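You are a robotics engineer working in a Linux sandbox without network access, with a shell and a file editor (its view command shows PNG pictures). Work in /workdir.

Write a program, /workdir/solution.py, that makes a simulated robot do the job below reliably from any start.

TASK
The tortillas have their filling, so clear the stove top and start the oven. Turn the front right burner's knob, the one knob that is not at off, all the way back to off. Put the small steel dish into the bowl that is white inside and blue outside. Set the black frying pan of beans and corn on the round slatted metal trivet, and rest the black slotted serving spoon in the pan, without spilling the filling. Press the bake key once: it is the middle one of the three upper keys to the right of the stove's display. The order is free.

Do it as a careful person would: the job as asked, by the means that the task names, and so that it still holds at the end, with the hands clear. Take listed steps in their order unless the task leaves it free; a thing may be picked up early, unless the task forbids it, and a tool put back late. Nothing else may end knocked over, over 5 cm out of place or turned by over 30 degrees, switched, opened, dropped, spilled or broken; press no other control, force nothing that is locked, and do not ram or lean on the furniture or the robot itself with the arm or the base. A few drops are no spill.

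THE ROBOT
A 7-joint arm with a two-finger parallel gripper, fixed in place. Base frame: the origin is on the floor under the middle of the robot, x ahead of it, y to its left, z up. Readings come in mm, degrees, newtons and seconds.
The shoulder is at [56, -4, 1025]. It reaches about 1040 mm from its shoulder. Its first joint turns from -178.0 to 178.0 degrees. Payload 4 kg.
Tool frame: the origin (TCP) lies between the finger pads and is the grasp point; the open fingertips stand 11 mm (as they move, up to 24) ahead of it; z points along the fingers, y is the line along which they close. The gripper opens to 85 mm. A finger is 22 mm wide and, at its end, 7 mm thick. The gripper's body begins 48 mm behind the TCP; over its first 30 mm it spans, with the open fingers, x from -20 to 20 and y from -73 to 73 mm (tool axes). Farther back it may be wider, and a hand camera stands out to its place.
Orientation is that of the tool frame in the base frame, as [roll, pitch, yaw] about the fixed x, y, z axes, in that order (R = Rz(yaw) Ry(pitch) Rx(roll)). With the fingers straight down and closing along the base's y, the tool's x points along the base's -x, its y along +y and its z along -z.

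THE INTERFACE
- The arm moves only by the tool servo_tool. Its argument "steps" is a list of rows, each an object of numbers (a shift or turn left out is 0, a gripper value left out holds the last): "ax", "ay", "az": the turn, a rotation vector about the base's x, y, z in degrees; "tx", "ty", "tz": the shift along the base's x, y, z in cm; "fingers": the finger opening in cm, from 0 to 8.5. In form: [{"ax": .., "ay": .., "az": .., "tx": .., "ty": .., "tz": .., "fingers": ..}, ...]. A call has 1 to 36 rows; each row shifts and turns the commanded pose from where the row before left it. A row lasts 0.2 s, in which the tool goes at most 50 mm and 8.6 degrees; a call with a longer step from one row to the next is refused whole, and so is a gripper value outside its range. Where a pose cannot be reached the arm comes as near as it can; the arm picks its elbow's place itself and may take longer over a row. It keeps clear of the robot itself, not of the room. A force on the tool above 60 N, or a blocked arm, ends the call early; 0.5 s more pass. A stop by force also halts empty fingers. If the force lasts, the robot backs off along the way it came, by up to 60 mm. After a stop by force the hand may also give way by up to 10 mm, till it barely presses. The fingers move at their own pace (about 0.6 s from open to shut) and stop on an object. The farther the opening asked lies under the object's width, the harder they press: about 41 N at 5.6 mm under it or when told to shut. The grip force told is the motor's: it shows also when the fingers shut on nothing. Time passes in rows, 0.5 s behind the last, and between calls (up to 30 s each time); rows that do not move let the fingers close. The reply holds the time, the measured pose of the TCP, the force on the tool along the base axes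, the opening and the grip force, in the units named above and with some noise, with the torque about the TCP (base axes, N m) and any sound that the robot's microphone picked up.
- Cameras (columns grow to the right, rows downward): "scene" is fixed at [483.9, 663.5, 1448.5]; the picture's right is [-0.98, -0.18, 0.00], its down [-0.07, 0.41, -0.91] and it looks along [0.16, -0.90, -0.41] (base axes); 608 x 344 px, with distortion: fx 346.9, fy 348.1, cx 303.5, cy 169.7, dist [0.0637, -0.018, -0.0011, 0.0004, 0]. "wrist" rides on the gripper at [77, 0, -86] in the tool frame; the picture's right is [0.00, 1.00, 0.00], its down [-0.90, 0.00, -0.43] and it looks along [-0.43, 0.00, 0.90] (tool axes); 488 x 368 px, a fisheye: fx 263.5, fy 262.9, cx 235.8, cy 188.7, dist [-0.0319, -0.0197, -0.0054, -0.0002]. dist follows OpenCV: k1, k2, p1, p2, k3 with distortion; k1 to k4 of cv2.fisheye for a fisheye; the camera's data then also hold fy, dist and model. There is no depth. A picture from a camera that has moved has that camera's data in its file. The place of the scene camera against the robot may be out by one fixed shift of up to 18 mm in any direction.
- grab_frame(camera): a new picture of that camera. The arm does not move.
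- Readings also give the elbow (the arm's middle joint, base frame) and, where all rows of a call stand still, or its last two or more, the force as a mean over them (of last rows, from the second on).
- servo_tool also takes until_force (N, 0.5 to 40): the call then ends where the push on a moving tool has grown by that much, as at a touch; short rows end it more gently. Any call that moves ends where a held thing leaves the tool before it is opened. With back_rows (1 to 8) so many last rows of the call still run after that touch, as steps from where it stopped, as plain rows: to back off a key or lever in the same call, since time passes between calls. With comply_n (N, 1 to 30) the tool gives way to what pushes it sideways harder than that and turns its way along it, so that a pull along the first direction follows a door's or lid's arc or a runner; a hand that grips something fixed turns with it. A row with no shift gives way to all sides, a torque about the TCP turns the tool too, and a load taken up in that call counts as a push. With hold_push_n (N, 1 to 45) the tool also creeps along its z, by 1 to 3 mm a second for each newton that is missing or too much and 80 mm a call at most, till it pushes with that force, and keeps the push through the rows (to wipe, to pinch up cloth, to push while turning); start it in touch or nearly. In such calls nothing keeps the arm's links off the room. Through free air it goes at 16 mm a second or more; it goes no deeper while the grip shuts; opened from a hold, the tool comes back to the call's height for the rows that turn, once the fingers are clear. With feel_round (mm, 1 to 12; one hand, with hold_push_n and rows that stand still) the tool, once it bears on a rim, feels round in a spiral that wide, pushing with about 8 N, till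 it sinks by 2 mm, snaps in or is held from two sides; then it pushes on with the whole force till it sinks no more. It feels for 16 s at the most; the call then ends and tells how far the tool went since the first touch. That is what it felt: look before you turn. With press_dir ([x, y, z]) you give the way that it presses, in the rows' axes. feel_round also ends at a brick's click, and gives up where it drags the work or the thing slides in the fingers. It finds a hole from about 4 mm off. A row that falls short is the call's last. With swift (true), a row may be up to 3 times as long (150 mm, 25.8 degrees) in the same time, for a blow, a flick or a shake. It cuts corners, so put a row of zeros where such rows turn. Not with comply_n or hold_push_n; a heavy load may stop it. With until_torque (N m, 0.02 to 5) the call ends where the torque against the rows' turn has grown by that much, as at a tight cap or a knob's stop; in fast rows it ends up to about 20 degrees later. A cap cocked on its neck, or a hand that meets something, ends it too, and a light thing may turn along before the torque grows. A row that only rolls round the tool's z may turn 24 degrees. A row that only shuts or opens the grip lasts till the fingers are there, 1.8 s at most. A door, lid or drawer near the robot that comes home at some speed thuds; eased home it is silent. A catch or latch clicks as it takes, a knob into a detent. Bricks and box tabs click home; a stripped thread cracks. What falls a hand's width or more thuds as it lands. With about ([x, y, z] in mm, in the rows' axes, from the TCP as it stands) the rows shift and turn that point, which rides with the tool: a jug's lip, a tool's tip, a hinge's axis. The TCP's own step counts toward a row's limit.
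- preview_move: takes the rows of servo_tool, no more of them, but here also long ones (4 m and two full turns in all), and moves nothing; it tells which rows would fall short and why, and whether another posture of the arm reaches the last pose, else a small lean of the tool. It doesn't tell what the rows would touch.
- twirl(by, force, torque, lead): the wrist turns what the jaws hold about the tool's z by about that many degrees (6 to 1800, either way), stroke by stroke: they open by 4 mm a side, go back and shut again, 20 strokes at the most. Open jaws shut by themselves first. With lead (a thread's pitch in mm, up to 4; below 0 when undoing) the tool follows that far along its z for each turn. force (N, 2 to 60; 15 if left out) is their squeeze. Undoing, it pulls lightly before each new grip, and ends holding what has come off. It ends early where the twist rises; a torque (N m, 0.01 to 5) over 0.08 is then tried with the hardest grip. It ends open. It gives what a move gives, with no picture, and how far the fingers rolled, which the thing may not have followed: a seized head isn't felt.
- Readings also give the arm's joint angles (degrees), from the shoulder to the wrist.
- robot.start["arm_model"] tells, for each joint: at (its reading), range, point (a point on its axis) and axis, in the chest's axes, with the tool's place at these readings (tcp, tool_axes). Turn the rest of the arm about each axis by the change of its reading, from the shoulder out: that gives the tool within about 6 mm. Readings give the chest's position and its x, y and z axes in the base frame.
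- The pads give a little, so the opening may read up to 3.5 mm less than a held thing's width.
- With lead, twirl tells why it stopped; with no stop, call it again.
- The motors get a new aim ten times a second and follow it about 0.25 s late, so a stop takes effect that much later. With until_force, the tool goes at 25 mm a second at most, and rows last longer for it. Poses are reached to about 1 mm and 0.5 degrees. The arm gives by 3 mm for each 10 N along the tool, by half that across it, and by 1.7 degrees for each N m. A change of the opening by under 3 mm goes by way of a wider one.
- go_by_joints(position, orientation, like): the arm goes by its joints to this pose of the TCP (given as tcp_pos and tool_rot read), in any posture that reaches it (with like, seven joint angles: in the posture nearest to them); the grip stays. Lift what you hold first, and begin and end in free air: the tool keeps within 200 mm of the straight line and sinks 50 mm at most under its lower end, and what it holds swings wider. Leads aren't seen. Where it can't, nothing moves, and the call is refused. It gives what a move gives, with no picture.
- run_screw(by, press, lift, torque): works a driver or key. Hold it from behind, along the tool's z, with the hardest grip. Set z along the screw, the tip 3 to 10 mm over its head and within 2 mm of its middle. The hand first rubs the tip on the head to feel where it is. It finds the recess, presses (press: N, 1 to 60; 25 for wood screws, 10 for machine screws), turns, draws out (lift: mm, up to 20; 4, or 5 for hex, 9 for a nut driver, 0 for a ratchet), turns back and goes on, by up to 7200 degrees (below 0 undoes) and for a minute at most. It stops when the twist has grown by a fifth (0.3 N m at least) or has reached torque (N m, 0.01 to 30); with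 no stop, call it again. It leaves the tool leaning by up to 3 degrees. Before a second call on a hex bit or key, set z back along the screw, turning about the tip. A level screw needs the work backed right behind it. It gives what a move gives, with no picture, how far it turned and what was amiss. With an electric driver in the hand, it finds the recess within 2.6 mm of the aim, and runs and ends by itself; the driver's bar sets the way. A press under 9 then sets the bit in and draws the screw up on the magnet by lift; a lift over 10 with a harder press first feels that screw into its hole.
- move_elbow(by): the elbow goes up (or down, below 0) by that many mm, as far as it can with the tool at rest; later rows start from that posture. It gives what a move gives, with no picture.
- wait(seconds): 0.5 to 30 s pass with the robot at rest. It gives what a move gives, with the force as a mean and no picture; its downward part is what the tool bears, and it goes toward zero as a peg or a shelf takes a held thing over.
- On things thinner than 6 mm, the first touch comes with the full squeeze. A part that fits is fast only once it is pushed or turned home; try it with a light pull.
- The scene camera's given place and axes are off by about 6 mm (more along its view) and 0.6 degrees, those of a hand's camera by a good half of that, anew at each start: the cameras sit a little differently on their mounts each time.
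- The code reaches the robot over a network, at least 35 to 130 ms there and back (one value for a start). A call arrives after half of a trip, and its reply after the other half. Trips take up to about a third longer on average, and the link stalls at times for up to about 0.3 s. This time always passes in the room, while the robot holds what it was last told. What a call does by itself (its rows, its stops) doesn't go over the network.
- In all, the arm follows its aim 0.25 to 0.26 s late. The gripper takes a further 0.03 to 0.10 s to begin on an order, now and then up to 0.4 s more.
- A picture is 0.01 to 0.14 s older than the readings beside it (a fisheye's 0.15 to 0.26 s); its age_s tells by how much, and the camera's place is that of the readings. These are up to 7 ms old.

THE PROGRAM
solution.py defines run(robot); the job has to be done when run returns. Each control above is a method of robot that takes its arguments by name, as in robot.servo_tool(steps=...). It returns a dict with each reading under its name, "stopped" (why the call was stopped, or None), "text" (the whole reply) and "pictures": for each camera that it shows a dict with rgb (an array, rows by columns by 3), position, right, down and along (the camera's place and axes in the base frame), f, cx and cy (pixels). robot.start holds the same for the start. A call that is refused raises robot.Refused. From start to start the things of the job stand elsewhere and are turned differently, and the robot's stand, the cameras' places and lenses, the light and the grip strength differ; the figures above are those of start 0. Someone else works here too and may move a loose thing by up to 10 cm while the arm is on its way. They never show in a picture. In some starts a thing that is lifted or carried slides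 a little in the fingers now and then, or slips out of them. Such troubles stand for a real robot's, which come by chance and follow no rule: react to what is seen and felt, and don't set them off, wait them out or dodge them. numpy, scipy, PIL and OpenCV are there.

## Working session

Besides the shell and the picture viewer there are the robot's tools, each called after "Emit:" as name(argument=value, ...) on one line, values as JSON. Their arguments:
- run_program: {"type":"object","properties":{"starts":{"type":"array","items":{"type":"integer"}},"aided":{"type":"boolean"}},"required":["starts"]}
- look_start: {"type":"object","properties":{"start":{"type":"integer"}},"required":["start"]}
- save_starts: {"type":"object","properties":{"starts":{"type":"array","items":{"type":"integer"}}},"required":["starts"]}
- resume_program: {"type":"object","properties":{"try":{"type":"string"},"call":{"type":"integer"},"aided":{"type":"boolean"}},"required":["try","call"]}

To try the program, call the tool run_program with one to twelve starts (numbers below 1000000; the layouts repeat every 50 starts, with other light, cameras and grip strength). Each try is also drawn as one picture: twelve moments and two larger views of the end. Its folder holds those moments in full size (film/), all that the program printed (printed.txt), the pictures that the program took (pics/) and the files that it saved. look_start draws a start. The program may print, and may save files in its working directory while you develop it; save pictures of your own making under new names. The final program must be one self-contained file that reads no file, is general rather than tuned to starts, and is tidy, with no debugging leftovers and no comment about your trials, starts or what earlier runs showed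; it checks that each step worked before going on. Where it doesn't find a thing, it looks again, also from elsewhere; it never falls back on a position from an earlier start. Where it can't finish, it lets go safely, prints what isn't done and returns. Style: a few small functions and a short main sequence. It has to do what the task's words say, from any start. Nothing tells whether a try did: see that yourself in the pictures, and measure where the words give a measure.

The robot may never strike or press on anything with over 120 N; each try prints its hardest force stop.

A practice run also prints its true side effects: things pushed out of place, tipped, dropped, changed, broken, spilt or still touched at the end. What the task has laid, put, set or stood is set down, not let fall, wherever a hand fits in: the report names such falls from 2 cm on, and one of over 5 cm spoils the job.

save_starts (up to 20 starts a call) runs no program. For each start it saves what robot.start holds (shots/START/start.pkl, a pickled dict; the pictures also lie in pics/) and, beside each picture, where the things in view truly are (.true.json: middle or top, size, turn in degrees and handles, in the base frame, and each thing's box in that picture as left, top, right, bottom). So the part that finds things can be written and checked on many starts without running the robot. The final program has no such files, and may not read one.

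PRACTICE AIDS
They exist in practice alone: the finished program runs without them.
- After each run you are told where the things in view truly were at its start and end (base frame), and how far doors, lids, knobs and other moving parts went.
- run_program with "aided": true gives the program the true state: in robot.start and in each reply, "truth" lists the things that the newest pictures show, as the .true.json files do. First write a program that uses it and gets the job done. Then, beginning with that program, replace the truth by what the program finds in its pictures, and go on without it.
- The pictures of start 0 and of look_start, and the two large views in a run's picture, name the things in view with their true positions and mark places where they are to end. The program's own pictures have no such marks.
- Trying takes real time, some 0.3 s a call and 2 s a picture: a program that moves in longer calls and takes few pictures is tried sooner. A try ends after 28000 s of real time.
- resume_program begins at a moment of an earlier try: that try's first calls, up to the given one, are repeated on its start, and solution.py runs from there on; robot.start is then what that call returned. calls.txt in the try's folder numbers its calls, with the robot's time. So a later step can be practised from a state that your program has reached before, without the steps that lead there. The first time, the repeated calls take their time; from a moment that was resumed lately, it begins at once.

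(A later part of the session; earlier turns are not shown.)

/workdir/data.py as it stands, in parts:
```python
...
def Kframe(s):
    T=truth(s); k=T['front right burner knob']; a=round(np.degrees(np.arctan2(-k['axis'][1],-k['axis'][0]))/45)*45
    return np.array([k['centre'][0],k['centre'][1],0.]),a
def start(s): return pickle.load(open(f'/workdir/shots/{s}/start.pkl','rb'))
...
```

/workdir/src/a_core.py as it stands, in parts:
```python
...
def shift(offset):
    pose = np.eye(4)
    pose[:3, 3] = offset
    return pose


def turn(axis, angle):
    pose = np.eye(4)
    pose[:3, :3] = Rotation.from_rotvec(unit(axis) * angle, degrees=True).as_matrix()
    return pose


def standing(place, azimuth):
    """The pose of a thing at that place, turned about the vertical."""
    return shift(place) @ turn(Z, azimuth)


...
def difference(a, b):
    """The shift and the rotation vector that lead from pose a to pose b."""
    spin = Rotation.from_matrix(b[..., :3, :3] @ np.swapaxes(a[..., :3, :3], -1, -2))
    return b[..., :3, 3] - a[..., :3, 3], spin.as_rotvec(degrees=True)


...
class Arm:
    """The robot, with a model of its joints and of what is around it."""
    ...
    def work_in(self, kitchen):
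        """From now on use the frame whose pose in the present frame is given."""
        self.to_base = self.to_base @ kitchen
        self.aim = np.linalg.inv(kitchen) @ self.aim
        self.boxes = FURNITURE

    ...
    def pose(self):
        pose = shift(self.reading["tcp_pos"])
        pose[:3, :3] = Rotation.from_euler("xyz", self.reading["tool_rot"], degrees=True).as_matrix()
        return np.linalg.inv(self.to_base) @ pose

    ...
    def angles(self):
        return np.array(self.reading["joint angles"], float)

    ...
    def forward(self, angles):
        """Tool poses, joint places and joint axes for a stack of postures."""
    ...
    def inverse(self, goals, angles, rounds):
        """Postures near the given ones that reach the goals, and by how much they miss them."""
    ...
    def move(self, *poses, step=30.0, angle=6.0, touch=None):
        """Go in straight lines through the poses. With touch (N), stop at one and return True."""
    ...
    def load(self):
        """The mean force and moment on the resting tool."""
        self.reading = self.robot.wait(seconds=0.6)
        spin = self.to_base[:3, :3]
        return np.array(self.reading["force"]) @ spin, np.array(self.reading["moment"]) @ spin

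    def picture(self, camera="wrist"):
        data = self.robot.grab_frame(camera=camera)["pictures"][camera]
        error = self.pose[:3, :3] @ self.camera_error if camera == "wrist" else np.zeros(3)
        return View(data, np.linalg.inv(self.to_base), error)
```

```bash
cd /workdir && cat src/b_vision.py src/c_steps.py src/d_dev.py src/e_truth.py
```

```text
# ---------------------------------------------------------------- seeing

class View:
    """A picture with its camera, placed in the working frame."""

    def __init__(self, data, frame, error):
        self.data, self.rgb = data, data["rgb"]
        self.position = apply(frame, data["position"]) + error
        self.axes = np.array([data["right"], data["down"], data["along"]]) @ frame[:3, :3].T


KNOB = np.array([-1.0, 0.0, 838.0])          # where the knob's bar rises from its disc
KNOB_UP = unit([0.13, 0, 0.99])
KEY = np.array([588.0, 190.0, 1144.0])
DISH_R, DISH_H = 42.0, 23.0
DISH = [(0, 0), (26, 0), (35, 10), (DISH_R, DISH_H)]
BOWL = [(0, 8), (27, 8), (44, 19), (57, 34), (66, 51), (72, 67)]
TRIVET_R, TRIVET_H = 90.0, 18.0
PAN_R, PAN_H = 152.0, 45.0
PAN = [(0, 15), (115, 15), (140, 25), (PAN_R, PAN_H)]
HANDLE = np.array([[165, 0, 50, 10], [180, 0, 62, 10], [205, 0, 74, 12], [230, 0, 81, 13], [255, 0, 87, 14],
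                   [280, 0, 92, 15], [305, 0, 96, 16], [325, 0, 98, 16], [345, 0, 99, 14]], float)
HOOK = np.array([255.0, 0.0, 87.0])
HOOKED = 37.0
SPOON = np.array([[-160, 0, 7, 12], [-130, 0, 12, 13], [-100, 0, 16, 13], [-70, 0, 21, 12], [-40, 0, 25, 8],
                  [-10, 0, 28, 7], [20, 0, 29, 7], [50, 0, 27, 7], [85, 0, 13, 14], [120, -25, 12, 16],
                  [120, 25, 12, 16], [155, 0, 12, 17]], float)
SPOON_GRIP = np.array([-10.0, 0.0, 28.0])
SPOON_AT_REST = shift([35, 0, 12]) @ turn(Y, 4) @ shift([-120, 0, 0])


def note_pan(arm, pan):
    arm.things["pan"] = apply(pan, shell(PAN, 8))
    arm.things["handle"] = apply(pan, np.vstack([ball[:3] + ring(ball[3], z, 12) for ball in HANDLE for z in (-7, 7)]))


# ---------------------------------------------------------------- the steps

def view_poses(arm, place, distances, lowest=30):
    """Poses from which the wrist camera sees a place, and how obliquely each of them looks."""
    sight = turn(Y, 8 - CAMERA_TILT)[:3, 2]
    poses, slants = [], []
    for distance, swing, slant, roll in itertools.product(distances, (-25, 0, 25), range(0, 91 - lowest, 10), (0, 180)):
        tilt = slant + (CAMERA_TILT - 8) * (1 if roll == 0 else -1)
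        poses.append(pointing(place, arm.bearing(place) + swing, tilt, roll) @ shift(-CAMERA - distance * sight))
        slants.append(slant + 0.1 * abs(swing) + 0.1 * abs(distance - distances[0]))
    return poses, np.array(slants)


def look_at(arm, place, distances=(330, 280, 400)):
    poses, slants = view_poses(arm, place, distances)
    arm.begin([[pose] for pose in poses], 85, slants)
    return arm.picture()


def turn_knob_off(arm):
    """Push the right end of the knob's bar down, then pinch the bar upright."""
    def on_knob(knob, right, up, tilt):
        return pointing(knob - right * Y + up * KNOB_UP, 0, tilt, 180) @ shift([14, 0, -24])

    knob, tilts = KNOB, np.array([4, 8, 12, 16, 20])
    arm.grip(0)
    tilt = tilts[arm.begin([[on_knob(knob, 0, up, t) + shift(-15 * X * (up > 0)) - np.eye(4) for up in (190, 60, -14)]
                            for t in tilts], 50, 2 * tilts)]
    arm.move(on_knob(knob - 15 * X, 0, 60, tilt))
    knob, angle = find_knob(arm)
    arc = [on_knob(knob, 7.5 + 14 * np.cos(a) + 6 * np.sin(a), 6 * np.cos(a) - 14 * np.sin(a), tilt)
           for a in np.radians(np.arange(0, 76, 15))]
    arm.move(shift(12 * KNOB_UP) @ arc[0])
    arm.move(*arc, touch=15)
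    arm.move(on_knob(knob, 20, 0, tilt), on_knob(knob, 20, 40, tilt), on_knob(knob, 0, 40, tilt))
    find_knob(arm)
    arm.grip(56)
    arm.move(on_knob(knob, 0, -14, tilt), touch=8)
    arm.grip(7)
    arm.load()
    arm.grip(40)
    arm.move(on_knob(knob - 15 * X, 0, 60, tilt))
    find_knob(arm)
    arm.move(on_knob(knob - 15 * X, 0, 190, tilt))


def rim_pinch(side, lean, flare):
    """A tool pose in the dish's frame that pinches its rim, leaning along the wall, camera up."""
    return (turn(Z, side) @ shift([-DISH_R, 0, DISH_H]) @ turn(Y, -flare) @ turn(X, lean) @ turn(X, 180)
            @ turn(Z, -90 * np.sign(lean)) @ shift([0, 0, -13]))


def pick_dish(arm):
    """Pinch the dish's rim and lift it. Returns the dish's pose in the tool frame."""
    dish = find_dish(arm)
    options = list(itertools.product(range(-180, 180, 10), (-50, -42, -35, 35, 42, 50), (28, 18)))
    pinches = [dish @ rim_pinch(*option) for option in options]
    paths = [[shift(90 * Z) @ pinch @ shift(-40 * Z), pinch @ shift(-40 * Z), pinch] for pinch in pinches]
    number = arm.begin(paths, 22, np.array([abs(abs(lean) - 42) + 2 * (28 - flare) for _, lean, flare in options]))
    print("dish option", options[number])
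    arm.grip(22)
    arm.move(paths[number][1])
    arm.picture()
    arm.move(pinches[number], touch=6)
    arm.grip(0)
    arm.picture()
    arm.move(shift(30 * Z) @ arm.aim, step=10)
    arm.move(paths[number][0])
    arm.picture()
    return np.linalg.inv(rim_pinch(*options[number][:2], 28))


def lower_into_bowl(arm, bowl, in_hand):
    """Paths that bring the held dish down into the bowl, and what each costs."""
    centre, wall = bowl[:3, 3], np.array(BOWL, float)
    points = apply(in_hand, shell(DISH, 10))
    paths, costs = [], []
    for swing, tilt, roll in itertools.product((-15, 0, 15), range(25, 65, 5), range(-50, 51, 10)):
        pose = pointing([0, 0, 0], arm.bearing(centre) + swing, tilt, roll)
        slope = np.degrees(np.arccos((pose @ in_hand)[2, 2]))
        for ahead in (0, 8) if slope < 36 else ():
            placed = shift(ahead * heading(arm.bearing(centre)) - apply(pose @ in_hand, DISH_H / 2 * Z)) @ pose
            spots = apply(placed, points)
            height = (np.interp(np.hypot(spots[:, 0], spots[:, 1]), *wall.T) - spots[:, 2]).max()
            for spare in (0, 8, 16):
                paths.append([shift(centre + (height + up) * Z) @ placed for up in (150, spare)])
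                costs.append(2 * (height + 2 * spare) + 0.5 * slope)
    return paths, np.array(costs)


def dish_into_bowl(arm):
    bowl = find_bowl(arm)
    in_hand = pick_dish(arm)
    held = np.c_[apply(in_hand, ring(DISH_R - 12, DISH_H / 2, 8)), np.full(8, 12)]
    paths, costs = lower_into_bowl(arm, bowl, in_hand)
    number, posture = arm.plan(paths, 10, costs)
    above, low = paths[number]
    arm.travel(above, posture, held)
    arm.picture()
    arm.move(shift(25 * Z) @ low)
    arm.move(shift(-4 * Z) @ low, touch=2)
    arm.picture()
    arm.grip(16)
    arm.move(arm.aim @ shift(-25 * Z), step=10)
    arm.move(above)
    arm.picture()


def spoon_into_pan(arm):
    pan = find_pan(arm)
    spoon = find_spoon(arm)
    options = list(itertools.product(range(-50, 51, 10), range(-20, 21, 10), (0, 180)))
    pinches = [spoon @ shift(SPOON_GRIP) @ turn(X, across) @ pointing([0, 0, 0], 0, along, roll) @ shift(-14 * Z)
               for along, across, roll in options]
    paths = [[shift(150 * Z) @ pinch, shift(50 * Z) @ pinch, pinch] for pinch in pinches]
    number = arm.begin(paths, 36, np.array([0.3 * abs(along) + 1.5 * abs(across) for along, across, _ in options]))
    print("spoon option", options[number])
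    arm.grip(36)
    arm.move(paths[number][1])
    arm.picture()
    arm.move(pinches[number], touch=6)
    arm.grip(0)
    arm.picture()
    in_hand = np.linalg.inv(arm.aim) @ spoon
    arm.move(shift(30 * Z) @ arm.aim, step=10)
    arm.move(paths[number][0])
    arm.picture()
    held = np.c_[apply(in_hand, SPOON[:, :3]), SPOON[:, 3]]
    sides = np.arange(-60, 61, 15)
    rests = [pan @ turn(Z, side) @ SPOON_AT_REST @ np.linalg.inv(in_hand) for side in sides]
    number, posture = arm.plan([[shift(130 * Z) @ rest, rest] for rest in rests], 25, 0.5 * np.abs(sides))
    print("spoon side", sides[number])
    arm.travel(shift(130 * Z) @ rests[number], posture, held)
    arm.picture()
    arm.move(shift(25 * Z) @ rests[number])
    arm.move(shift(-20 * Z) @ rests[number], touch=2)
    arm.picture()
    arm.grip(30)
    arm.move(shift(130 * Z) @ rests[number])
    arm.picture()


def hook(pan, roll, back=0.0, up=0.0):
    """The tool lying level across the pan's handle, its fingers rolled up from level by that angle."""
    return (shift(up * Z) @ pan @ shift(HOOK + (8 - back) * Y) @ turn(Y, -roll)
            @ pointing([0, 0, 0], 90, 90))


def carry_path(pan, goal):
    """Hook the pan, carry it to the goal and unhook it."""
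    over = shift((pan[2, 3] - goal[2, 3]) * Z) @ goal
    carried = [hook(pose, HOOKED, up=20) for pose in [pan] + between(pan, over, np.linalg.norm(over[:3, 3] - pan[:3, 3]) / 5.5, 360)]
    return ([hook(pan, 62, back=45, up=90), hook(pan, 62, back=45), hook(pan, 62)] + carried
            + [hook(goal, HOOKED), hook(goal, 58), hook(goal, 58, back=42), hook(goal, 58, back=42, up=90)])


def plan_carry(arm, pan, trivet, twists):
    """How far to turn the pan on its burner, and which way its handle points on the trivet."""
    options, paths, costs = [], [], []
    for twist, handle in itertools.product(twists, range(-180, -30, 10)):
        start = pan @ turn(Z, twist)
        goal = standing(trivet[:3, 3] + TRIVET_H * Z - 15 * heading(handle), handle)
        overhang = max(0, FURNITURE[0, 0] - apply(goal, HANDLE[-1, :3])[0])
        options.append((twist, goal))
        paths.append(carry_path(start, goal))
        costs.append(abs(twist) + 30 * (twist != 0) + 0.2 * overhang)
    number, posture = arm.plan(paths, 85, np.array(costs))
    return *options[number], posture


def twist_pan(arm, pan, twist):
    """Turn the pan on its burner by pinching its handle from above."""
    options = list(itertools.product((0, 15, 30), (0, 180)))
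    paths = []
    for tilt, roll in options:
        pinch = shift(HOOK) @ pointing([0, 0, 0], 0, tilt, roll) @ shift(-8 * Z)
        arc = [pan @ turn(Z, part) @ pinch for part in np.linspace(0, twist, 7)]
        paths.append([shift(90 * Z) @ arc[0]] + arc + [shift(90 * Z) @ arc[-1]])
    path = paths[arm.begin(paths, 65, np.array([tilt for tilt, _ in options]))]
    arm.grip(65)
    arm.move(path[1], touch=6)
    arm.grip(0)
    arm.move(*path[2:-1], step=10)
    arm.grip(65)
    arm.move(path[-1])


def pan_onto_trivet(arm):
    trivet = find_trivet(arm)
    pan = find_pan(arm)
    del arm.things["pan"], arm.things["handle"]
    twist, goal, posture = plan_carry(arm, pan, trivet, (0, -20, -10, 10, 15, 20, 25, 30))
    print("twist", twist, "goal", goal[:3, 3], azimuth_of(goal[:3, 0]))
    if twist:
        note_pan(arm, pan)
        del arm.things["handle"]
        twist_pan(arm, pan, twist)
        pan = find_pan(arm)
        del arm.things["pan"], arm.things["handle"]
        _, goal, posture = plan_carry(arm, pan, trivet, (0,))
    path = carry_path(pan, goal)
    note_pan(arm, pan)
    arm.grip(85)
    arm.travel(path[0], posture)
    arm.move(path[1])
    arm.picture()
    arm.move(path[2], touch=5)
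    arm.move(hook(pan, HOOKED), angle=3)
    arm.load()
    arm.move(hook(pan, HOOKED - 5, up=8), angle=1)
    arm.load()
    arm.move(hook(pan, HOOKED - 5, up=27), step=6)
    arm.load()
    arm.picture()
    arm.picture("scene")
    sag = np.linalg.inv(path[3]) @ arm.aim
    arm.move(*[pose @ sag for pose in path[4:-4]], step=12, angle=2)
    arm.picture()
    arm.picture("scene")
    arm.move(path[-4] @ sag, step=5)
    arm.load()
    arm.move(path[-4], angle=1)
    arm.load()
    arm.move(path[-3], angle=3)
    arm.move(*path[-2:])
    note_pan(arm, goal)
    look_at(arm, goal[:3, 3])


def press_bake_key(arm):
    def facing(key, swing, roll, gap):
        return pointing(key, swing, 78, roll) @ shift((-24 - gap) * Z)

    arm.grip(0)
    options = list(itertools.product((0, -10, 10, -20, 20), (0, 180)))
    swing, roll = options[arm.begin([[facing(KEY, swing, roll, gap) for gap in (110, 10)] for swing, roll in options],
                                    0, np.array([abs(swing) for swing, _ in options]))]
    arm.move(facing(KEY, swing, roll, 60))
    key = find_key(arm)
    arm.move(facing(key, swing, roll, 12))
    arm.picture()
    arm.move(facing(key, swing, roll, -8), touch=5, step=2)
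    arm.move(facing(key, swing, roll, 110))
    arm.picture()


def run(robot):
    arm = Arm(robot)
    find_kitchen(arm)
    find_pan(arm)
    for step in (turn_knob_off, dish_into_bowl, spoon_into_pan, pan_onto_trivet, press_bake_key):
        try:
            step(arm)
        except Trouble as trouble:
            print(step.__name__, "not done:", trouble)
# ---- development only: logging and picture store
import pickle as _pk, sys as _sys
np.set_printoptions(suppress=True, precision=1, linewidth=200)
_LOG=open('log.txt','w'); _PICS=[]; _TRUTH={}
def _log(*a): print(*a,file=_LOG,flush=True)
def _where():
    f=_sys._getframe(2); n=[]
    while f and f.f_code.co_name not in('run','_run0'):
        if not f.f_code.co_name.startswith(('_','<')): n.append(f'{f.f_code.co_name}:{f.f_lineno}')
        f=f.f_back
    return '<'.join(n[:4])
class _Rob:
    def __init__(s,r): s._r=r; s.start=r.start; s.Refused=r.Refused; s.n=0; s.arm=None; s._t(r.start)
    def _t(s,r):
        for t in r.get('truth') or []: _TRUTH[t['name']]=t
    def __getattr__(s,name):
        def call(**k):
            s.n+=1
            try: r=getattr(s._r,name)(**k)
            except s.Refused as e: _log(s.n,name,'REFUSED',e,_where()); raise
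            s._t(r); A=s.arm; B=A.to_base
            if name=='grab_frame':
                _PICS.append(dict(n=s.n,where=_where(),cam=k['camera'],data=r['pictures'][k['camera']],to_base=B.copy(),tcp=A.pose,w=A.opening,truth=dict(_TRUTH) if r.get('truth') else None,err=A.camera_error.copy()))
                _log(s.n,'PIC',len(_PICS)-1,k['camera'],_where())
            elif 'tcp_pos' in r:
                known={'stopped','text','clock','tcp_pos','tool_rot','force','moment','gripper_width','grasp_force','joint angles','elbow',"joints allow a turn about the tool's z of",'chest position','chest axes','truth','pictures'}
                _log(s.n,name[:5],'t%.0f'%r['clock'],apply(np.linalg.inv(B),r['tcp_pos']),'F',np.array(r['force'])@B[:3,:3],'M',np.round(np.array(r['moment'])@B[:3,:3],2).tolist(),'w',r['gripper_width'],r['grasp_force'],'q',np.round(r['joint angles']).astype(int),(r['stopped'] or '')[:70],{a:b for a,b in r.items() if a not in known} or '',_where())
            return r
        return call
_init0=Arm.__init__
def _init(s,robot): robot.arm=s; _init0(s,robot)
Arm.__init__=_init
_run0=run
def run(robot):
    try: _run0(_Rob(robot))
    finally: _pk.dump(_PICS,open('pics.pkl','wb'))
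# ---- development only: finders from the truth
def _K(arm,p): return apply(np.linalg.inv(arm.to_base),p)
def _az(arm): return azimuth_of(arm.to_base[:3,0])
def find_kitchen(arm):
    k=_TRUTH['front right burner knob']; arm.work_in(standing([*k['centre'][:2],0],round(azimuth_of(-np.array(k['axis']))/45)*45))
    if arm.pose[2,3]<1200: arm.move(shift(100*Z)@arm.aim)
    note_pan(arm,standing([180,56,946],-95.5))
def _see(arm,name,guess,d=(330,280,400)):
    t=_TRUTH.get(name)
    look_at(arm,_K(arm,t.get('centre',t.get('top'))) if t else np.array(guess,float),d); t=_TRUTH[name]
    return _K(arm,t.get('centre',t.get('top'))),t['yaw']-_az(arm),t
def find_knob(arm): arm.picture(); print('knob',_TRUTH['front right burner knob']['now']); return KNOB,_TRUTH['front right burner knob']['now']
def find_key(arm): arm.picture(); return KEY
def find_dish(arm):
    p,a,t=_see(arm,'small steel dish',[420,250,920],(250,200,300)); return shift([p[0],p[1],STOVE_Z+1])
def find_bowl(arm):
    p,a,t=_see(arm,'leftover bowl',[50,-700,950]); b=shift([p[0],p[1],COUNTER_Z]); arm.things['bowl']=apply(b,shell(BOWL,4)); return b
def find_trivet(arm):
    p,a,t=_see(arm,'trivet',[30,-350,920]); return shift([p[0],p[1],COUNTER_Z])
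def find_spoon(arm):
    p,a,t=_see(arm,'black slotted spoon',[259,-410,920]); h=_K(arm,t['handles'][0]); return standing([p[0],p[1],COUNTER_Z],azimuth_of(p-h))
def find_pan(arm):
    look_at(arm,np.array([170,-40,990.]),(400,340)); t=_TRUTH['frying pan']; p=_K(arm,t['centre']); h=_K(arm,t['handles'][0])
    a=azimuth_of(h-p)+8.7; c=p-101*heading(a); pan=standing([c[0],c[1],GRATE_Z],a-5.5); note_pan(arm,pan); return pan
```

```bash
cd /workdir && ls runs runs/009_start1 && cat runs/009_start1/log.txt | cut -c1-260 | tail -60; cat base.py offline.py data.py viz.py sheet.py
```

```text
runs:
002_start1
004_start0
005_start2
006_start2
007_start2
008_start0
009_start1

runs/009_start1:
calls.txt
film
film.png
log.txt
pics
pics.pkl
printed.txt
solution.py
59 PIC 10 wrist picture:364<dish_into_bowl:506
60 servo t109 [  21.1 -720.9  979.5] F [ 0.2 -1.   0.5] M [0.0, 0.02, -0.03] w 15.9 0.5 q [-61  58   7  46  17  30 -30]  {'mean force': [-0.11, -0.13, -0.22]} grip:354<dish_into_bowl:507
61 servo t110 [  19.3 -701.8  995.2] F [ 0.5 -0.5 -0.7] M [0.01, 0.0, 0.01] w 15.9 0.1 q [-60  54   8  51  18  29 -31]   move:343<dish_into_bowl:508
62 servo t112 [  24.4 -720.5 1134.6] F [-0.5  0.2 -0.3] M [-0.03, 0.0, -0.04] w 15.9 0.1 q [-63  60   3  12  13  60 -19]   move:343<dish_into_bowl:509
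63 PIC 11 wrist picture:364<dish_into_bowl:510
64 go_by t116 [ 202.7 -284.  1248.6] F [ 1.2 -0.1  1.7] M [0.03, -0.01, 0.01] w 15.9 0.0 q [-34  29   2  37   4  85  -6]   go_by_joints:320<travel:310<begin:330<look_at:420
65 go_by t119 [ 124.4  -27.6 1284.8] F [-0.2 -0.2  0.5] M [0.01, -0.01, 0.02] w 15.9 0.1 q [-19  11  -2  52   1  99   0]   go_by_joints:320<travel:314<begin:330<look_at:420
66 PIC 12 wrist picture:364<look_at:421<find_pan:718<spoon_into_pan:514
67 go_by t122 [ 178.3 -489.4 1093.4] F [ 0.3 -0.5  0.7] M [0.02, 0.0, -0.01] w 15.9 0.1 q [-51  50   0  27   0  76   0]   go_by_joints:320<travel:314<begin:330<look_at:420
68 PIC 13 wrist picture:364<look_at:421<find_spoon:716<spoon_into_pan:515
69 go_by t127 [ 196.1 -516.8 1082. ] F [ 1.   0.1 -0.1] M [0.01, 0.0, -0.03] w 15.9 0.0 q [-42  54   3  24  19  72 -30]   go_by_joints:320<travel:310<begin:330<spoon_into_pan:520
70 go_by t129 [ 227.  -527.1 1101.4] F [-0.5  0.2 -0.3] M [0.03, -0.01, 0.02] w 15.9 0.0 q [-36  58   2  23  38  69 -56]   go_by_joints:320<travel:314<begin:330<spoon_into_pan:520
71 servo t130 [ 227.  -527.1 1102.3] F [ 0.4 -0.9  0.8] M [-0.04, -0.02, 0.02] w 36.2 0.1 q [-36  58   2  22  38  70 -56]  {'mean force': [0.02, 0.12, -0.12]} grip:354<spoon_into_pan:522
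72 servo t132 [ 229.6 -527.5 1001.7] F [ 0.1 -0.5  0.4] M [-0.01, 0.0, -0.03] w 36.2 0.0 q [-34  58   6  40  41  55 -69]   move:343<spoon_into_pan:523
73 PIC 14 wrist picture:364<spoon_into_pan:524
74 servo t134 [ 227.1 -527.1  952.7] F [ 0.1  0.4 -0.4] M [0.02, 0.02, 0.02] w 36.2 0.0 q [-34  60   9  46  42  50 -74]   move:343<spoon_into_pan:525
75 servo t135 [ 227.1 -527.   953.4] F [-0.2  0.   0.3] M [-0.03, -0.01, -0.03] w 16.8 22.1 q [-34  60   9  46  42  50 -74]  {'mean force': [-0.18, -0.06, 0.16]} grip:354<spoon_into_pan:526
76 PIC 15 wrist picture:364<spoon_into_pan:527
77 servo t137 [ 226.7 -527.9  982.2] F [-0.1  0.   0.5] M [-0.02, 0.01, 0.01] w 16.8 21.5 q [-35  58   6  43  42  53 -72]   move:343<spoon_into_pan:529
78 servo t138 [ 226.9 -525.3 1101.3] F [ 0.2  0.3 -0.2] M [-0.04, 0.01, 0.0] w 16.8 21.4 q [-36  57   4  23  37  69 -57]   move:343<spoon_into_pan:530
79 PIC 16 wrist picture:364<spoon_into_pan:531
80 go_by t142 [ 175.  -281.  1228.8] F [-0.1  0.8 -0.4] M [-0.03, 0.01, 0.0] w 16.8 21.8 q [-15  40   4  34  47  99 -76]   go_by_joints:320<travel:310<spoon_into_pan:537
81 go_by t144 [ 171.     1.3 1219.1] F [0.6 0.3 0.2] M [0.01, 0.02, -0.01] w 16.8 22.3 q [ 16  26   1  62  49 102 -98]   go_by_joints:320<travel:310<spoon_into_pan:537
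82 go_by t146 [ 147.1  154.4 1134.1] F [ 0.2  0.8 -0.3] M [-0.04, 0.02, 0.0] w 16.8 22.2 q [  36   21    2   82   44   90 -107]   go_by_joints:320<travel:314<spoon_into_pan:537
83 PIC 17 wrist picture:364<spoon_into_pan:538
84 servo t147 [ 148.8  153.6 1030.8] F [-0.5  0.3 -0.8] M [-0.02, -0.01, -0.04] w 16.8 22.0 q [  36   26    3   94   45   77 -119]   move:343<spoon_into_pan:539
85 servo t149 [ 148.1  153.3 1018.7] F [ 0.7 -0.4  0.6] M [-0.01, -0.03, -0.02] w 16.8 21.9 q [  36   27    3   95   45   76 -121] stopped in row 1: the force on the tool changed by as much as was aske {'stopped in row 1': "the force on the tool changed by as 
86 PIC 18 wrist picture:364<spoon_into_pan:541
87 servo t150 [ 148.1  153.3 1018.7] F [-0.5 -0.4  0.1] M [0.02, -0.03, 0.03] w 30.1 0.0 q [  36   27    3   95   45   76 -121]  {'mean force': [0.35, -0.02, 0.02]} grip:354<spoon_into_pan:542
88 servo t151 [ 147.8  156.8 1136. ] F [0.2 0.  0.5] M [0.02, -0.03, 0.0] w 30.1 0.1 q [  36   21    3   82   44   90 -107]   move:343<spoon_into_pan:543
89 PIC 19 wrist picture:364<spoon_into_pan:544
90 go_by t155 [ 165.2    1.6 1115.6] F [ 0.  -0.3  0.4] M [-0.01, 0.04, -0.01] w 30.1 0.1 q [  9  22   3  74  30  87 -75]   go_by_joints:320<travel:310<begin:330<look_at:420
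91 go_by t157 [ 139.7 -165.3 1113.7] F [0.4 0.1 0.5] M [0.02, -0.02, 0.04] w 30.1 0.0 q [-19  24   2  66  18  84 -44]   go_by_joints:320<travel:310<begin:330<look_at:420
92 go_by t160 [  53.6 -338.3 1133.6] F [ 0.   0.  -0.1] M [0.0, 0.01, -0.02] w 30.1 0.0 q [-46  26   2  58   4  82 -13]   go_by_joints:320<travel:310<begin:330<look_at:420
93 go_by t161 [  -6.6 -408.1 1149. ] F [-0.1 -0.3 -0.5] M [0.01, -0.02, -0.01] w 30.1 0.1 q [-59  27   2  54  -1  81   1]   go_by_joints:320<travel:314<begin:330<look_at:420
94 PIC 20 wrist picture:364<look_at:421<find_trivet:714<pan_onto_trivet:593
95 go_by t165 [ 124.1  -26.3 1285.2] F [-0.4  0.3 -0.2] M [0.03, -0.01, 0.04] w 30.1 0.2 q [-17  11   0  52   0  99   1]   go_by_joints:320<travel:314<begin:330<look_at:420
96 PIC 21 wrist picture:364<look_at:421<find_pan:718<pan_onto_trivet:594
97 servo t168 [ 124.2  -26.7 1285.1] F [ 0.  -0.1 -0.1] M [-0.02, -0.02, 0.02] w 85.2 0.0 q [-17  11   0  52   0 100   1]  {'mean force': [-0.28, -0.06, 0.08]} grip:354<pan_onto_trivet:607
98 go_by t171 [ 221.4 -123.9 1391.6] F [0.1 0.6 0.7] M [-0.03, 0.03, 0.0] w 85.2 0.1 q [-23   8   2  55  -2  66  13]   go_by_joints:320<travel:310<pan_onto_trivet:608
99 go_by t174 [ 237.3 -256.  1452.7] F [ 0.5 -0.6 -0.3] M [0.0, -0.03, 0.01] w 85.2 0.0 q [-33   8   0  66   4  31  24]   go_by_joints:320<travel:310<pan_onto_trivet:608
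100 go_by t176 [ 211.7 -340.2 1469.6] F [ 0.  -0.2  0.4] M [-0.01, -0.02, 0.01] w 85.2 0.0 q [-45   9  -5  79   7   0  38]   go_by_joints:320<travel:310<pan_onto_trivet:608
101 go_by t179 [ 177.5 -361.1 1412. ] F [ 0.   0.2 -0.4] M [0.0, -0.04, -0.01] w 85.2 0.1 q [-52  11  -1  97  27 -36  38]   go_by_joints:320<travel:310<pan_onto_trivet:608
102 go_by t181 [ 142.1 -294.4 1275.8] F [ 0.9 -0.3  0.9] M [0.01, 0.0, -0.03] w 85.2 0.1 q [-64  16  -5 118  42 -67  46]   go_by_joints:320<travel:310<pan_onto_trivet:608
103 go_by t183 [ 110.5 -187.4 1122.2] F [ 0.3 -0.1  0.4] M [0.04, 0.01, 0.02] w 85.2 0.0 q [-69  22  -5 136  58 -76  45]   go_by_joints:320<travel:314<pan_onto_trivet:608
104 servo t184 [ 113.2 -190.  1034. ] F [-0.6 -0.8 -1.1] M [-0.01, -0.06, -0.02] w 85.2 0.0 q [-68  40  -4 139  56 -87  62]   move:343<pan_onto_trivet:609
105 PIC 22 wrist picture:364<pan_onto_trivet:610
106 servo t186 [ 156.4 -195.9 1034.3] F [-0.3 -0.7  0.6] M [0.0, 0.01, 0.04] w 85.2 0.1 q [-63  40  -7 134  50 -83  60]   move:343<pan_onto_trivet:611
107 servo t189 [ 156.1 -195.8 1030.3] F [ 0.6 -1.4 -5.4] M [-0.21, -0.08, -0.07] w 85.2 0.0 q [-67  42 -12 134  49 -81  39]   move:343<pan_onto_trivet:612
108 wait t190 [ 155.9 -195.4 1031.3] F [-0.2 -2.7 -7.1] M [-0.32, 0.0, 0.0] w 85.2 0.0 q [-67  42 -12 134  49 -81  39]  {'mean force': [0.05, -1.83, -6.12]} load:359<pan_onto_trivet:613
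109 servo t192 [ 155.1 -195.6 1038. ] F [ -0.1   1.2 -15. ] M [-2.97, 0.37, 0.01] w 85.6 0.6 q [-67  40 -12 134  50 -80  38]   move:343<pan_onto_trivet:614
110 wait t193 [ 155.  -195.7 1038.2] F [ -0.2   0.9 -15. ] M [-2.97, 0.35, -0.04] w 85.6 0.2 q [-67  40 -12 134  50 -80  38]  {'mean force': [0.14, 0.26, -14.91]} load:359<pan_onto_trivet:615
111 servo t194 [ 155.8 -195.7 1041.6] F [  0.4   0.1 -15.6] M [-3.32, 0.27, -0.01] w 85.6 0.4 q [-67  37 -12 134  50 -75  35]   move:343<pan_onto_trivet:616
112 wait t195 [ 155.9 -195.6 1040.8] F [ -0.9  -0.1 -15.3] M [-3.32, 0.29, -0.01] w 85.6 0.5 q [-67  37 -12 134  50 -75  35]  {'mean force': [0.24, -0.38, -15.45]} load:359<pan_onto_trivet:617
113 PIC 23 wrist picture:364<pan_onto_trivet:618
114 PIC 24 scene picture:364<pan_onto_trivet:619
115 servo t203 [  -2.1 -558.  1053.6] F [  0.3  -0.7 -17.4] M [-3.59, 0.82, -0.13] w 85.6 0.4 q [-89  55  -1  78  78 -76  -7]   move:343<pan_onto_trivet:621
116 servo t207 [ -55.2 -679.8 1014.3] F [ 0.2 -1.5 -0.4] M [-1.25, 0.41, -0.1] w 85.5 0.1 q [-92  72   3  45  80 -76 -27] stopped in row 12: the arm was blocked (hand on something outside); th {'stops so far': 1, 'stopped in row 12': 'the arm was blocked (hand
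117 servo t208 [ -58.3 -680.2 1009.5] F [ 0.2 -4.7  0.3] M [-1.85, 0.58, 0.08] w 77.3 18.5 q [-92  72   3  45  80 -76 -26]  {'mean force': [-0.94, -3.33, 0.41], 'stops so far': 1} grip:354<press_bake_key:638
118 go_by t210 [   7.3 -655.3 1024. ] F [-3.5 -3.3 -7.8] M [-1.76, 1.28, 0.25] w 74.6 21.5 q [-88  70   0  52  74 -75 -13] the arm was blocked; the commanded pose is now the measured one {'stops so far': 2} go_by_joints:320<travel:310<begin:330<press_bake_key:
import numpy as np, cv2
from scipy.spatial.transform import Rotation as Rot

def unit(v):
    v=np.asarray(v,float); return v/np.linalg.norm(v)
def frame(z,x):
    z=unit(z); x=np.asarray(x,float); x=unit(x-z*(x@z)); return np.column_stack([x,np.cross(z,x),z])
def Rz(a): return Rot.from_euler('z',a,degrees=True).as_matrix()
def rot(axis,a): return Rot.from_rotvec(unit(axis)*np.radians(a)).as_matrix()
def rpy(R): return [float(a) for a in Rot.from_matrix(R).as_euler('xyz',degrees=True)]
def pose(r): return np.array(r['tcp_pos'],float), Rot.from_euler('xyz',r['tool_rot'],degrees=True).as_matrix()

def project(cam,P):
    d=np.asarray(P,float)-cam['position']
    x,y,z=d@cam['right'],d@cam['down'],d@cam['along']
    k=cam['dist']
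    if cam['model']=='fisheye':
        r=np.hypot(x,y)+1e-9; t=np.arctan2(r,z); t2=t*t
        s=t*(1+t2*(k[0]+t2*(k[1]+t2*(k[2]+t2*k[3]))))/r
        s=np.where(t<1.25,s,1e3); u,v=x*s,y*s
    else:
        z=np.maximum(z,1e-3); a,b=x/z,y/z; r2=np.minimum(a*a+b*b,2.5); s=1+k[0]*r2+k[1]*r2*r2+k[4]*r2**3
        u=a*s+2*k[2]*a*b+k[3]*(r2+2*a*a); v=b*s+k[2]*(r2+2*b*b)+2*k[3]*a*b
    return np.stack([cam['cx']+cam['f']*u,cam['cy']+cam['fy']*v],-1)
def ray(cam,px):
    K=np.array([[cam['f'],0,cam['cx']],[0,cam['fy'],cam['cy']],[0,0,1.]])
    p=np.asarray(px,float).reshape(-1,1,2)
    n=(cv2.fisheye.undistortPoints(p,K,np.array(cam['dist'],float)) if cam['model']=='fisheye' else cv2.undistortPoints(p,K,np.array(cam['dist'],float))).reshape(-1,2)
    d=n[:,:1]*cam['right']+n[:,1:]*cam['down']+cam['along']
    return d/np.linalg.norm(d,axis=1,keepdims=True)
def rectify(cam,o,ex,ey,w,h,s=1.0):
    u,v=np.meshgrid((np.arange(w)-(w-1)/2)*s,(np.arange(h)-(h-1)/2)*s)
    m=project(cam,np.asarray(o,float)+u[...,None]*np.asarray(ex,float)+v[...,None]*np.asarray(ey,float)).astype(np.float32)
    return cv2.remap(cam['rgb'],m,None,cv2.INTER_CUBIC)

class Arm:
    def __init__(s,robot): s.robot=robot; s.r=robot.start
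    def pose(s): return pose(s.r)
    def move(s,p=None,R=None,fingers=None,step=40,turn=8,**kw):
        p0,R0=s.pose(); p=p0 if p is None else np.asarray(p,float); R=R0 if R is None else R
        w=Rot.from_matrix(R@R0.T).as_rotvec(degrees=True); d=p-p0
        n=max(1,int(np.ceil(max(np.linalg.norm(d)/step,np.linalg.norm(w)/turn))))
        row=dict(zip(('tx','ty','tz','ax','ay','az'),map(float,np.r_[d/10,w]/n)))
        if fingers is not None: row['fingers']=fingers/10
        while n>0:
            s.r=s.robot.servo_tool(steps=[row]*min(n,36),**kw); n-=36
            if s.r['stopped']: print('stopped:',s.r['stopped']); break
        return s.r
    def grip(s,w):
        s.r=s.robot.servo_tool(steps=[{'fingers':w/10}]); return s.r
    def look(s,cam='wrist'):
        r=s.robot.grab_frame(camera=cam); s.last=r; return r['pictures'][cam]
"""fake robot for offline planning tests"""
import numpy as np, pickle, data
def load(*parts):
    g={}
    exec(compile('\n'.join(open(f'/workdir/src/{p}.py').read() for p in parts),'sol','exec'),g); return g
class Fake:
    class Refused(Exception): pass
    def __init__(s,n): s.start=data.start(n%50)
def arm(g,n):
    A=g['Arm'](Fake(n)); o,a=data.Kframe(n); A.work_in(g['standing'](o,a)); return A
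import json,pickle,numpy as np
from base import *
def truth(s):
    T={}
    for c in('scene','wrist'):
        for t in json.load(open(f'/workdir/shots/{s%50}/pics/000_{c}.true.json'))['things']: T[t['name']]=t
    return T
def Kframe(s):
    T=truth(s); k=T['front right burner knob']; a=round(np.degrees(np.arctan2(-k['axis'][1],-k['axis'][0]))/45)*45
    return np.array([k['centre'][0],k['centre'][1],0.]),a
def start(s): return pickle.load(open(f'/workdir/shots/{s}/start.pkl','rb'))
def toK(s,p):
    o,a=Kframe(s); return (np.array(p,float)-o)@Rz(a)
from base import *
def gridview(c,O,o,ex,ey,w,h,s,step=20,lab=''):
    o=np.array(o,float); ex=unit(ex); ey=unit(ey)
    im=rectify(c,O+o,ex,ey,w,h,s)[...,::-1].copy()
    im=(255*(im/255.)**0.7).astype(np.uint8)
    for k in range(-40,41):
        u=int(round(k*step/s+(w-1)/2)); v=int(round(k*step/s+(h-1)/2))
        if 0<=u<w: cv2.line(im,(u,0),(u,6),(0,0,255)); cv2.putText(im,str(k*step),(u-10,16),0,0.3,(0,0,255))
        if 0<=v<h: cv2.line(im,(0,v),(6,v),(0,0,255)); cv2.putText(im,str(k*step),(8,v+3),0,0.3,(0,0,255))
        for j in range(-40,41):
            vv=int(round(j*step/s+(h-1)/2))
            if 0<=u<w and 0<=vv<h: cv2.circle(im,(u,vv),1,(0,255,0) if (k or j) else (0,0,255),-1)
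    cv2.putText(im,lab,(30,h-6),0,0.45,(255,0,0))
    return im
"""sheet.py run idx... : contact sheet of the pictures in pics.pkl"""
import sys,pickle,cv2,numpy as np,glob
run=glob.glob(f'/workdir/runs/{sys.argv[1]}*')[0]; P=pickle.load(open(run+'/pics.pkl','rb'))
idx=[int(a) for a in sys.argv[2:]] or range(len(P)); sc=1 if len(idx)<=6 else .75 if len(idx)<=12 else .5
ims=[]
for i in idx:
    im=cv2.resize(P[i]['data']['rgb'][...,::-1],(int(488*sc),int(368*sc)),interpolation=cv2.INTER_AREA); cv2.putText(im,f"{i%len(P)} {P[i]['where'].split('<')[-1][:24]}",(3,12),0,0.4,(0,0,255)); ims.append(im)
c=min(len(ims),3 if sc==1 else 4 if sc==.75 else 6)
while len(ims)%c: ims.append(ims[0]*0)
cv2.imwrite('/tmp/a.png',np.vstack([np.hstack(ims[i:i+c]) for i in range(0,len(ims),c)]))
```

View /workdir/start0/pics/000_scene.png

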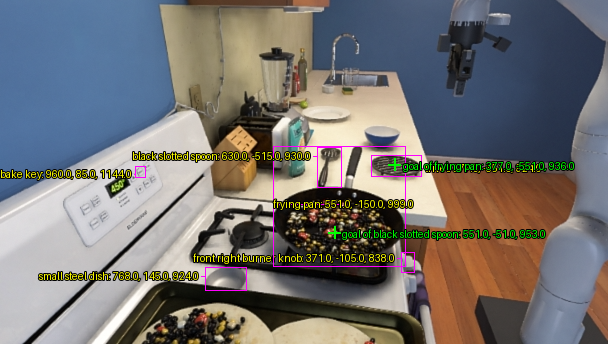

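View /workdir/start0/pics/000_wrist.png

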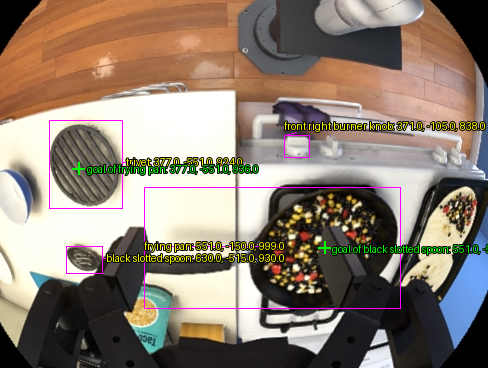

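```bash
cd /workdir && tail -12 runs/009_start1/calls.txt | cut -c1-600; cat runs/009_start1/printed.txt | cut -c1-300; ls runs/009_start1/film
```

```text
107 188.6 s servo_tool
108 189.8 s wait
109 191.6 s servo_tool
110 192.8 s wait
111 194.2 s servo_tool
112 195.3 s wait
113 195.4 s grab_frame
114 195.5 s grab_frame
115 203.3 s servo_tool
116 206.8 s servo_tool
117 207.8 s servo_tool
118 210.0 s go_by_joints
knob 90.0
knob 17.2
knob 3.1
dish option (40, -42, 28)
spoon option (50, 0, 0)
spoon side 30
twist 0 goal [  23.1 -433.9  933. ] -109.99999999999999
pan_onto_trivet not done: a move was stopped: stopped in row 12: the arm was blocked (hand on something outside); the commanded pose is now the measured one
press_bake_key not done: a move was stopped: the arm was blocked; the commanded pose is now the measured one
00_0s.png
01_20s.png
02_34s.png
03_50s.png
04_69s.png
05_91s.png
06_102s.png
07_123s.png
08_144s.png
09_174s.png
10_194s.png
11_210s.png
```

View /workdir/runs/009_start1/film.png

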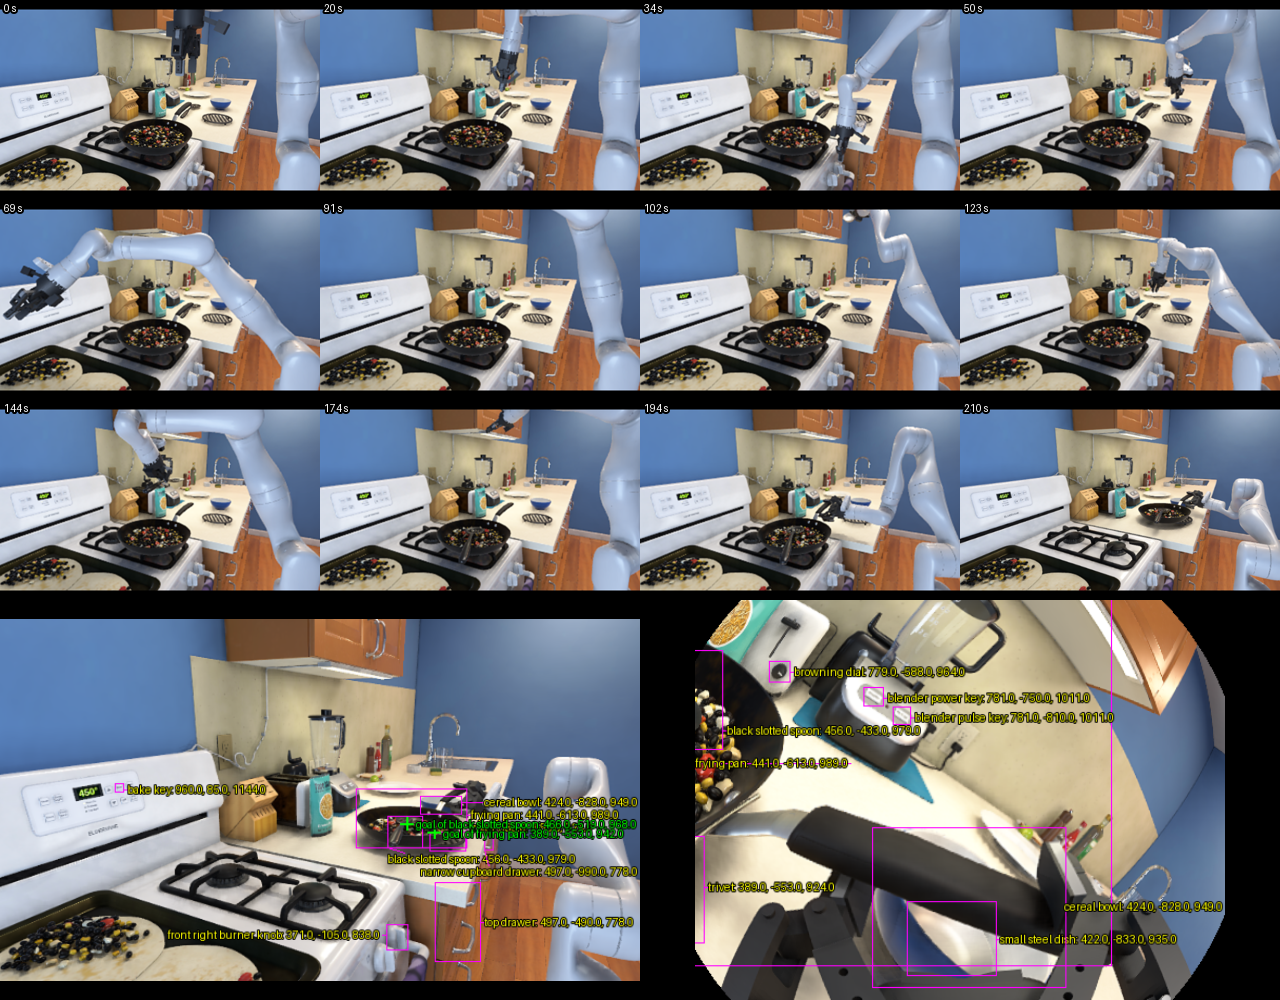

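```bash
cd /workdir
cat > exp.sh <<'E'
#!/bin/bash
cd /workdir/src; cat a_core.py b_vision.py c_steps.py d_dev.py $2 ../$1 > ../solution.py
python3 -c "compile(open('/workdir/solution.py').read(),'s','exec')"
E
chmod +x exp.sh
python3 - <<'E'
import data,numpy as np
print(data.Kframe(1)); s=data.start(1); print(s.keys()); print(s['arm_model'])
E
cat > x1.py <<'E'
def rep(arm,tag):
    f,m=arm.load(); d,w=difference(arm.aim,arm.pose)
    q,miss=arm.inverse(arm.aim[None],arm.angles[None],10)
    P,pl,ax=arm.forward(arm.angles[None])
    tq=[(np.cross(P[0,:3,3]-p,f)/1000+m)@a for p,a in zip(pl[0],ax[0])]
    print(tag,arm.pose[:3,3],'err',d,w,'F',f[2].round(1),'M',np.round(m,2).tolist(),'q',arm.angles,'dq',arm.angles-q[0],'tq',np.array(tq))
def _run0(robot):
    print(list(robot.start.keys()))
    arm=Arm(robot); arm.work_in(standing([371,-105,0],0))
    H=arm.aim
    def at(roll,up): return shift(up*Z)@H@turn(Z,roll-62)
    rep(arm,'in')
    arm.move(at(37,0),angle=3); rep(arm,'37')
    print(arm.aim[:3,:3].round(2).tolist())
    for r,u in((34,3),(32,8),(32,14),(32,20),(32,27),(32,35),(32,45),(32,60)):
        arm.move(at(r,u),angle=1,step=4); rep(arm,f'{r},{u}')
    arm.picture('scene')
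    for i in range(12):
        arm.move(shift([-16,-38,0])@arm.aim,step=10); rep(arm,f'c{i}')
    arm.picture('scene')
E
./exp.sh x1.py; sed -n 100,108p runs/009_start1/calls.txt
```

```text
(array([ 371., -105.,    0.]), 0)
dict_keys(['stopped', 'text', 'clock', 'tcp_pos', 'tool_rot', 'force', 'moment', 'gripper_width', 'grasp_force', 'joint angles', 'elbow', 'chest position', 'chest axes', 'pictures', 'arm_model'])
{'at': [9.52, 6.85, -23.09, 56.0, 3.0, 117.46, 148.91], 'range': [[-175.0, 175.0], [-126.0, 126.0], [-175.0, 175.0], [2.0, 145.0], [-175.0, 175.0], [-117.0, 117.0], [-175.0, 175.0]], 'point': [[60.0, 0.0, -128.4], [60.9, -5.3, 0.0], [86.7, -7.4, 208.9], [108.0, 2.1, 418.1], [262.8, 102.7, 515.1], [343.0, 151.2, 564.3], [343.4, 151.7, 396.8]], 'axis': [[0.0, 0.0, 1.0], [-0.1653, 0.9862, 0.0], [-0.1176, -0.0197, -0.9929], [-0.5361, 0.8429, 0.0468], [-0.7588, -0.4569, -0.4642], [-0.516, 0.8566, 0.0004], [-0.0027, -0.0021, 1.0]], 'slides': [False, False, False, False, False, False, False], 'tcp': [343.8, 152.0, 254.8], 'tool_axes': [[-1.0, 0.0004, -0.0027], [0.0004, 1.0, 0.0021], [0.0027, 0.0021, -1.0]]}
100 176.1 s go_by_joints
101 178.7 s go_by_joints
102 181.0 s go_by_joints
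103 182.6 s go_by_joints
104 183.8 s servo_tool
105 183.8 s grab_frame
106 186.2 s servo_tool
107 188.6 s servo_tool
108 189.8 s wait
```

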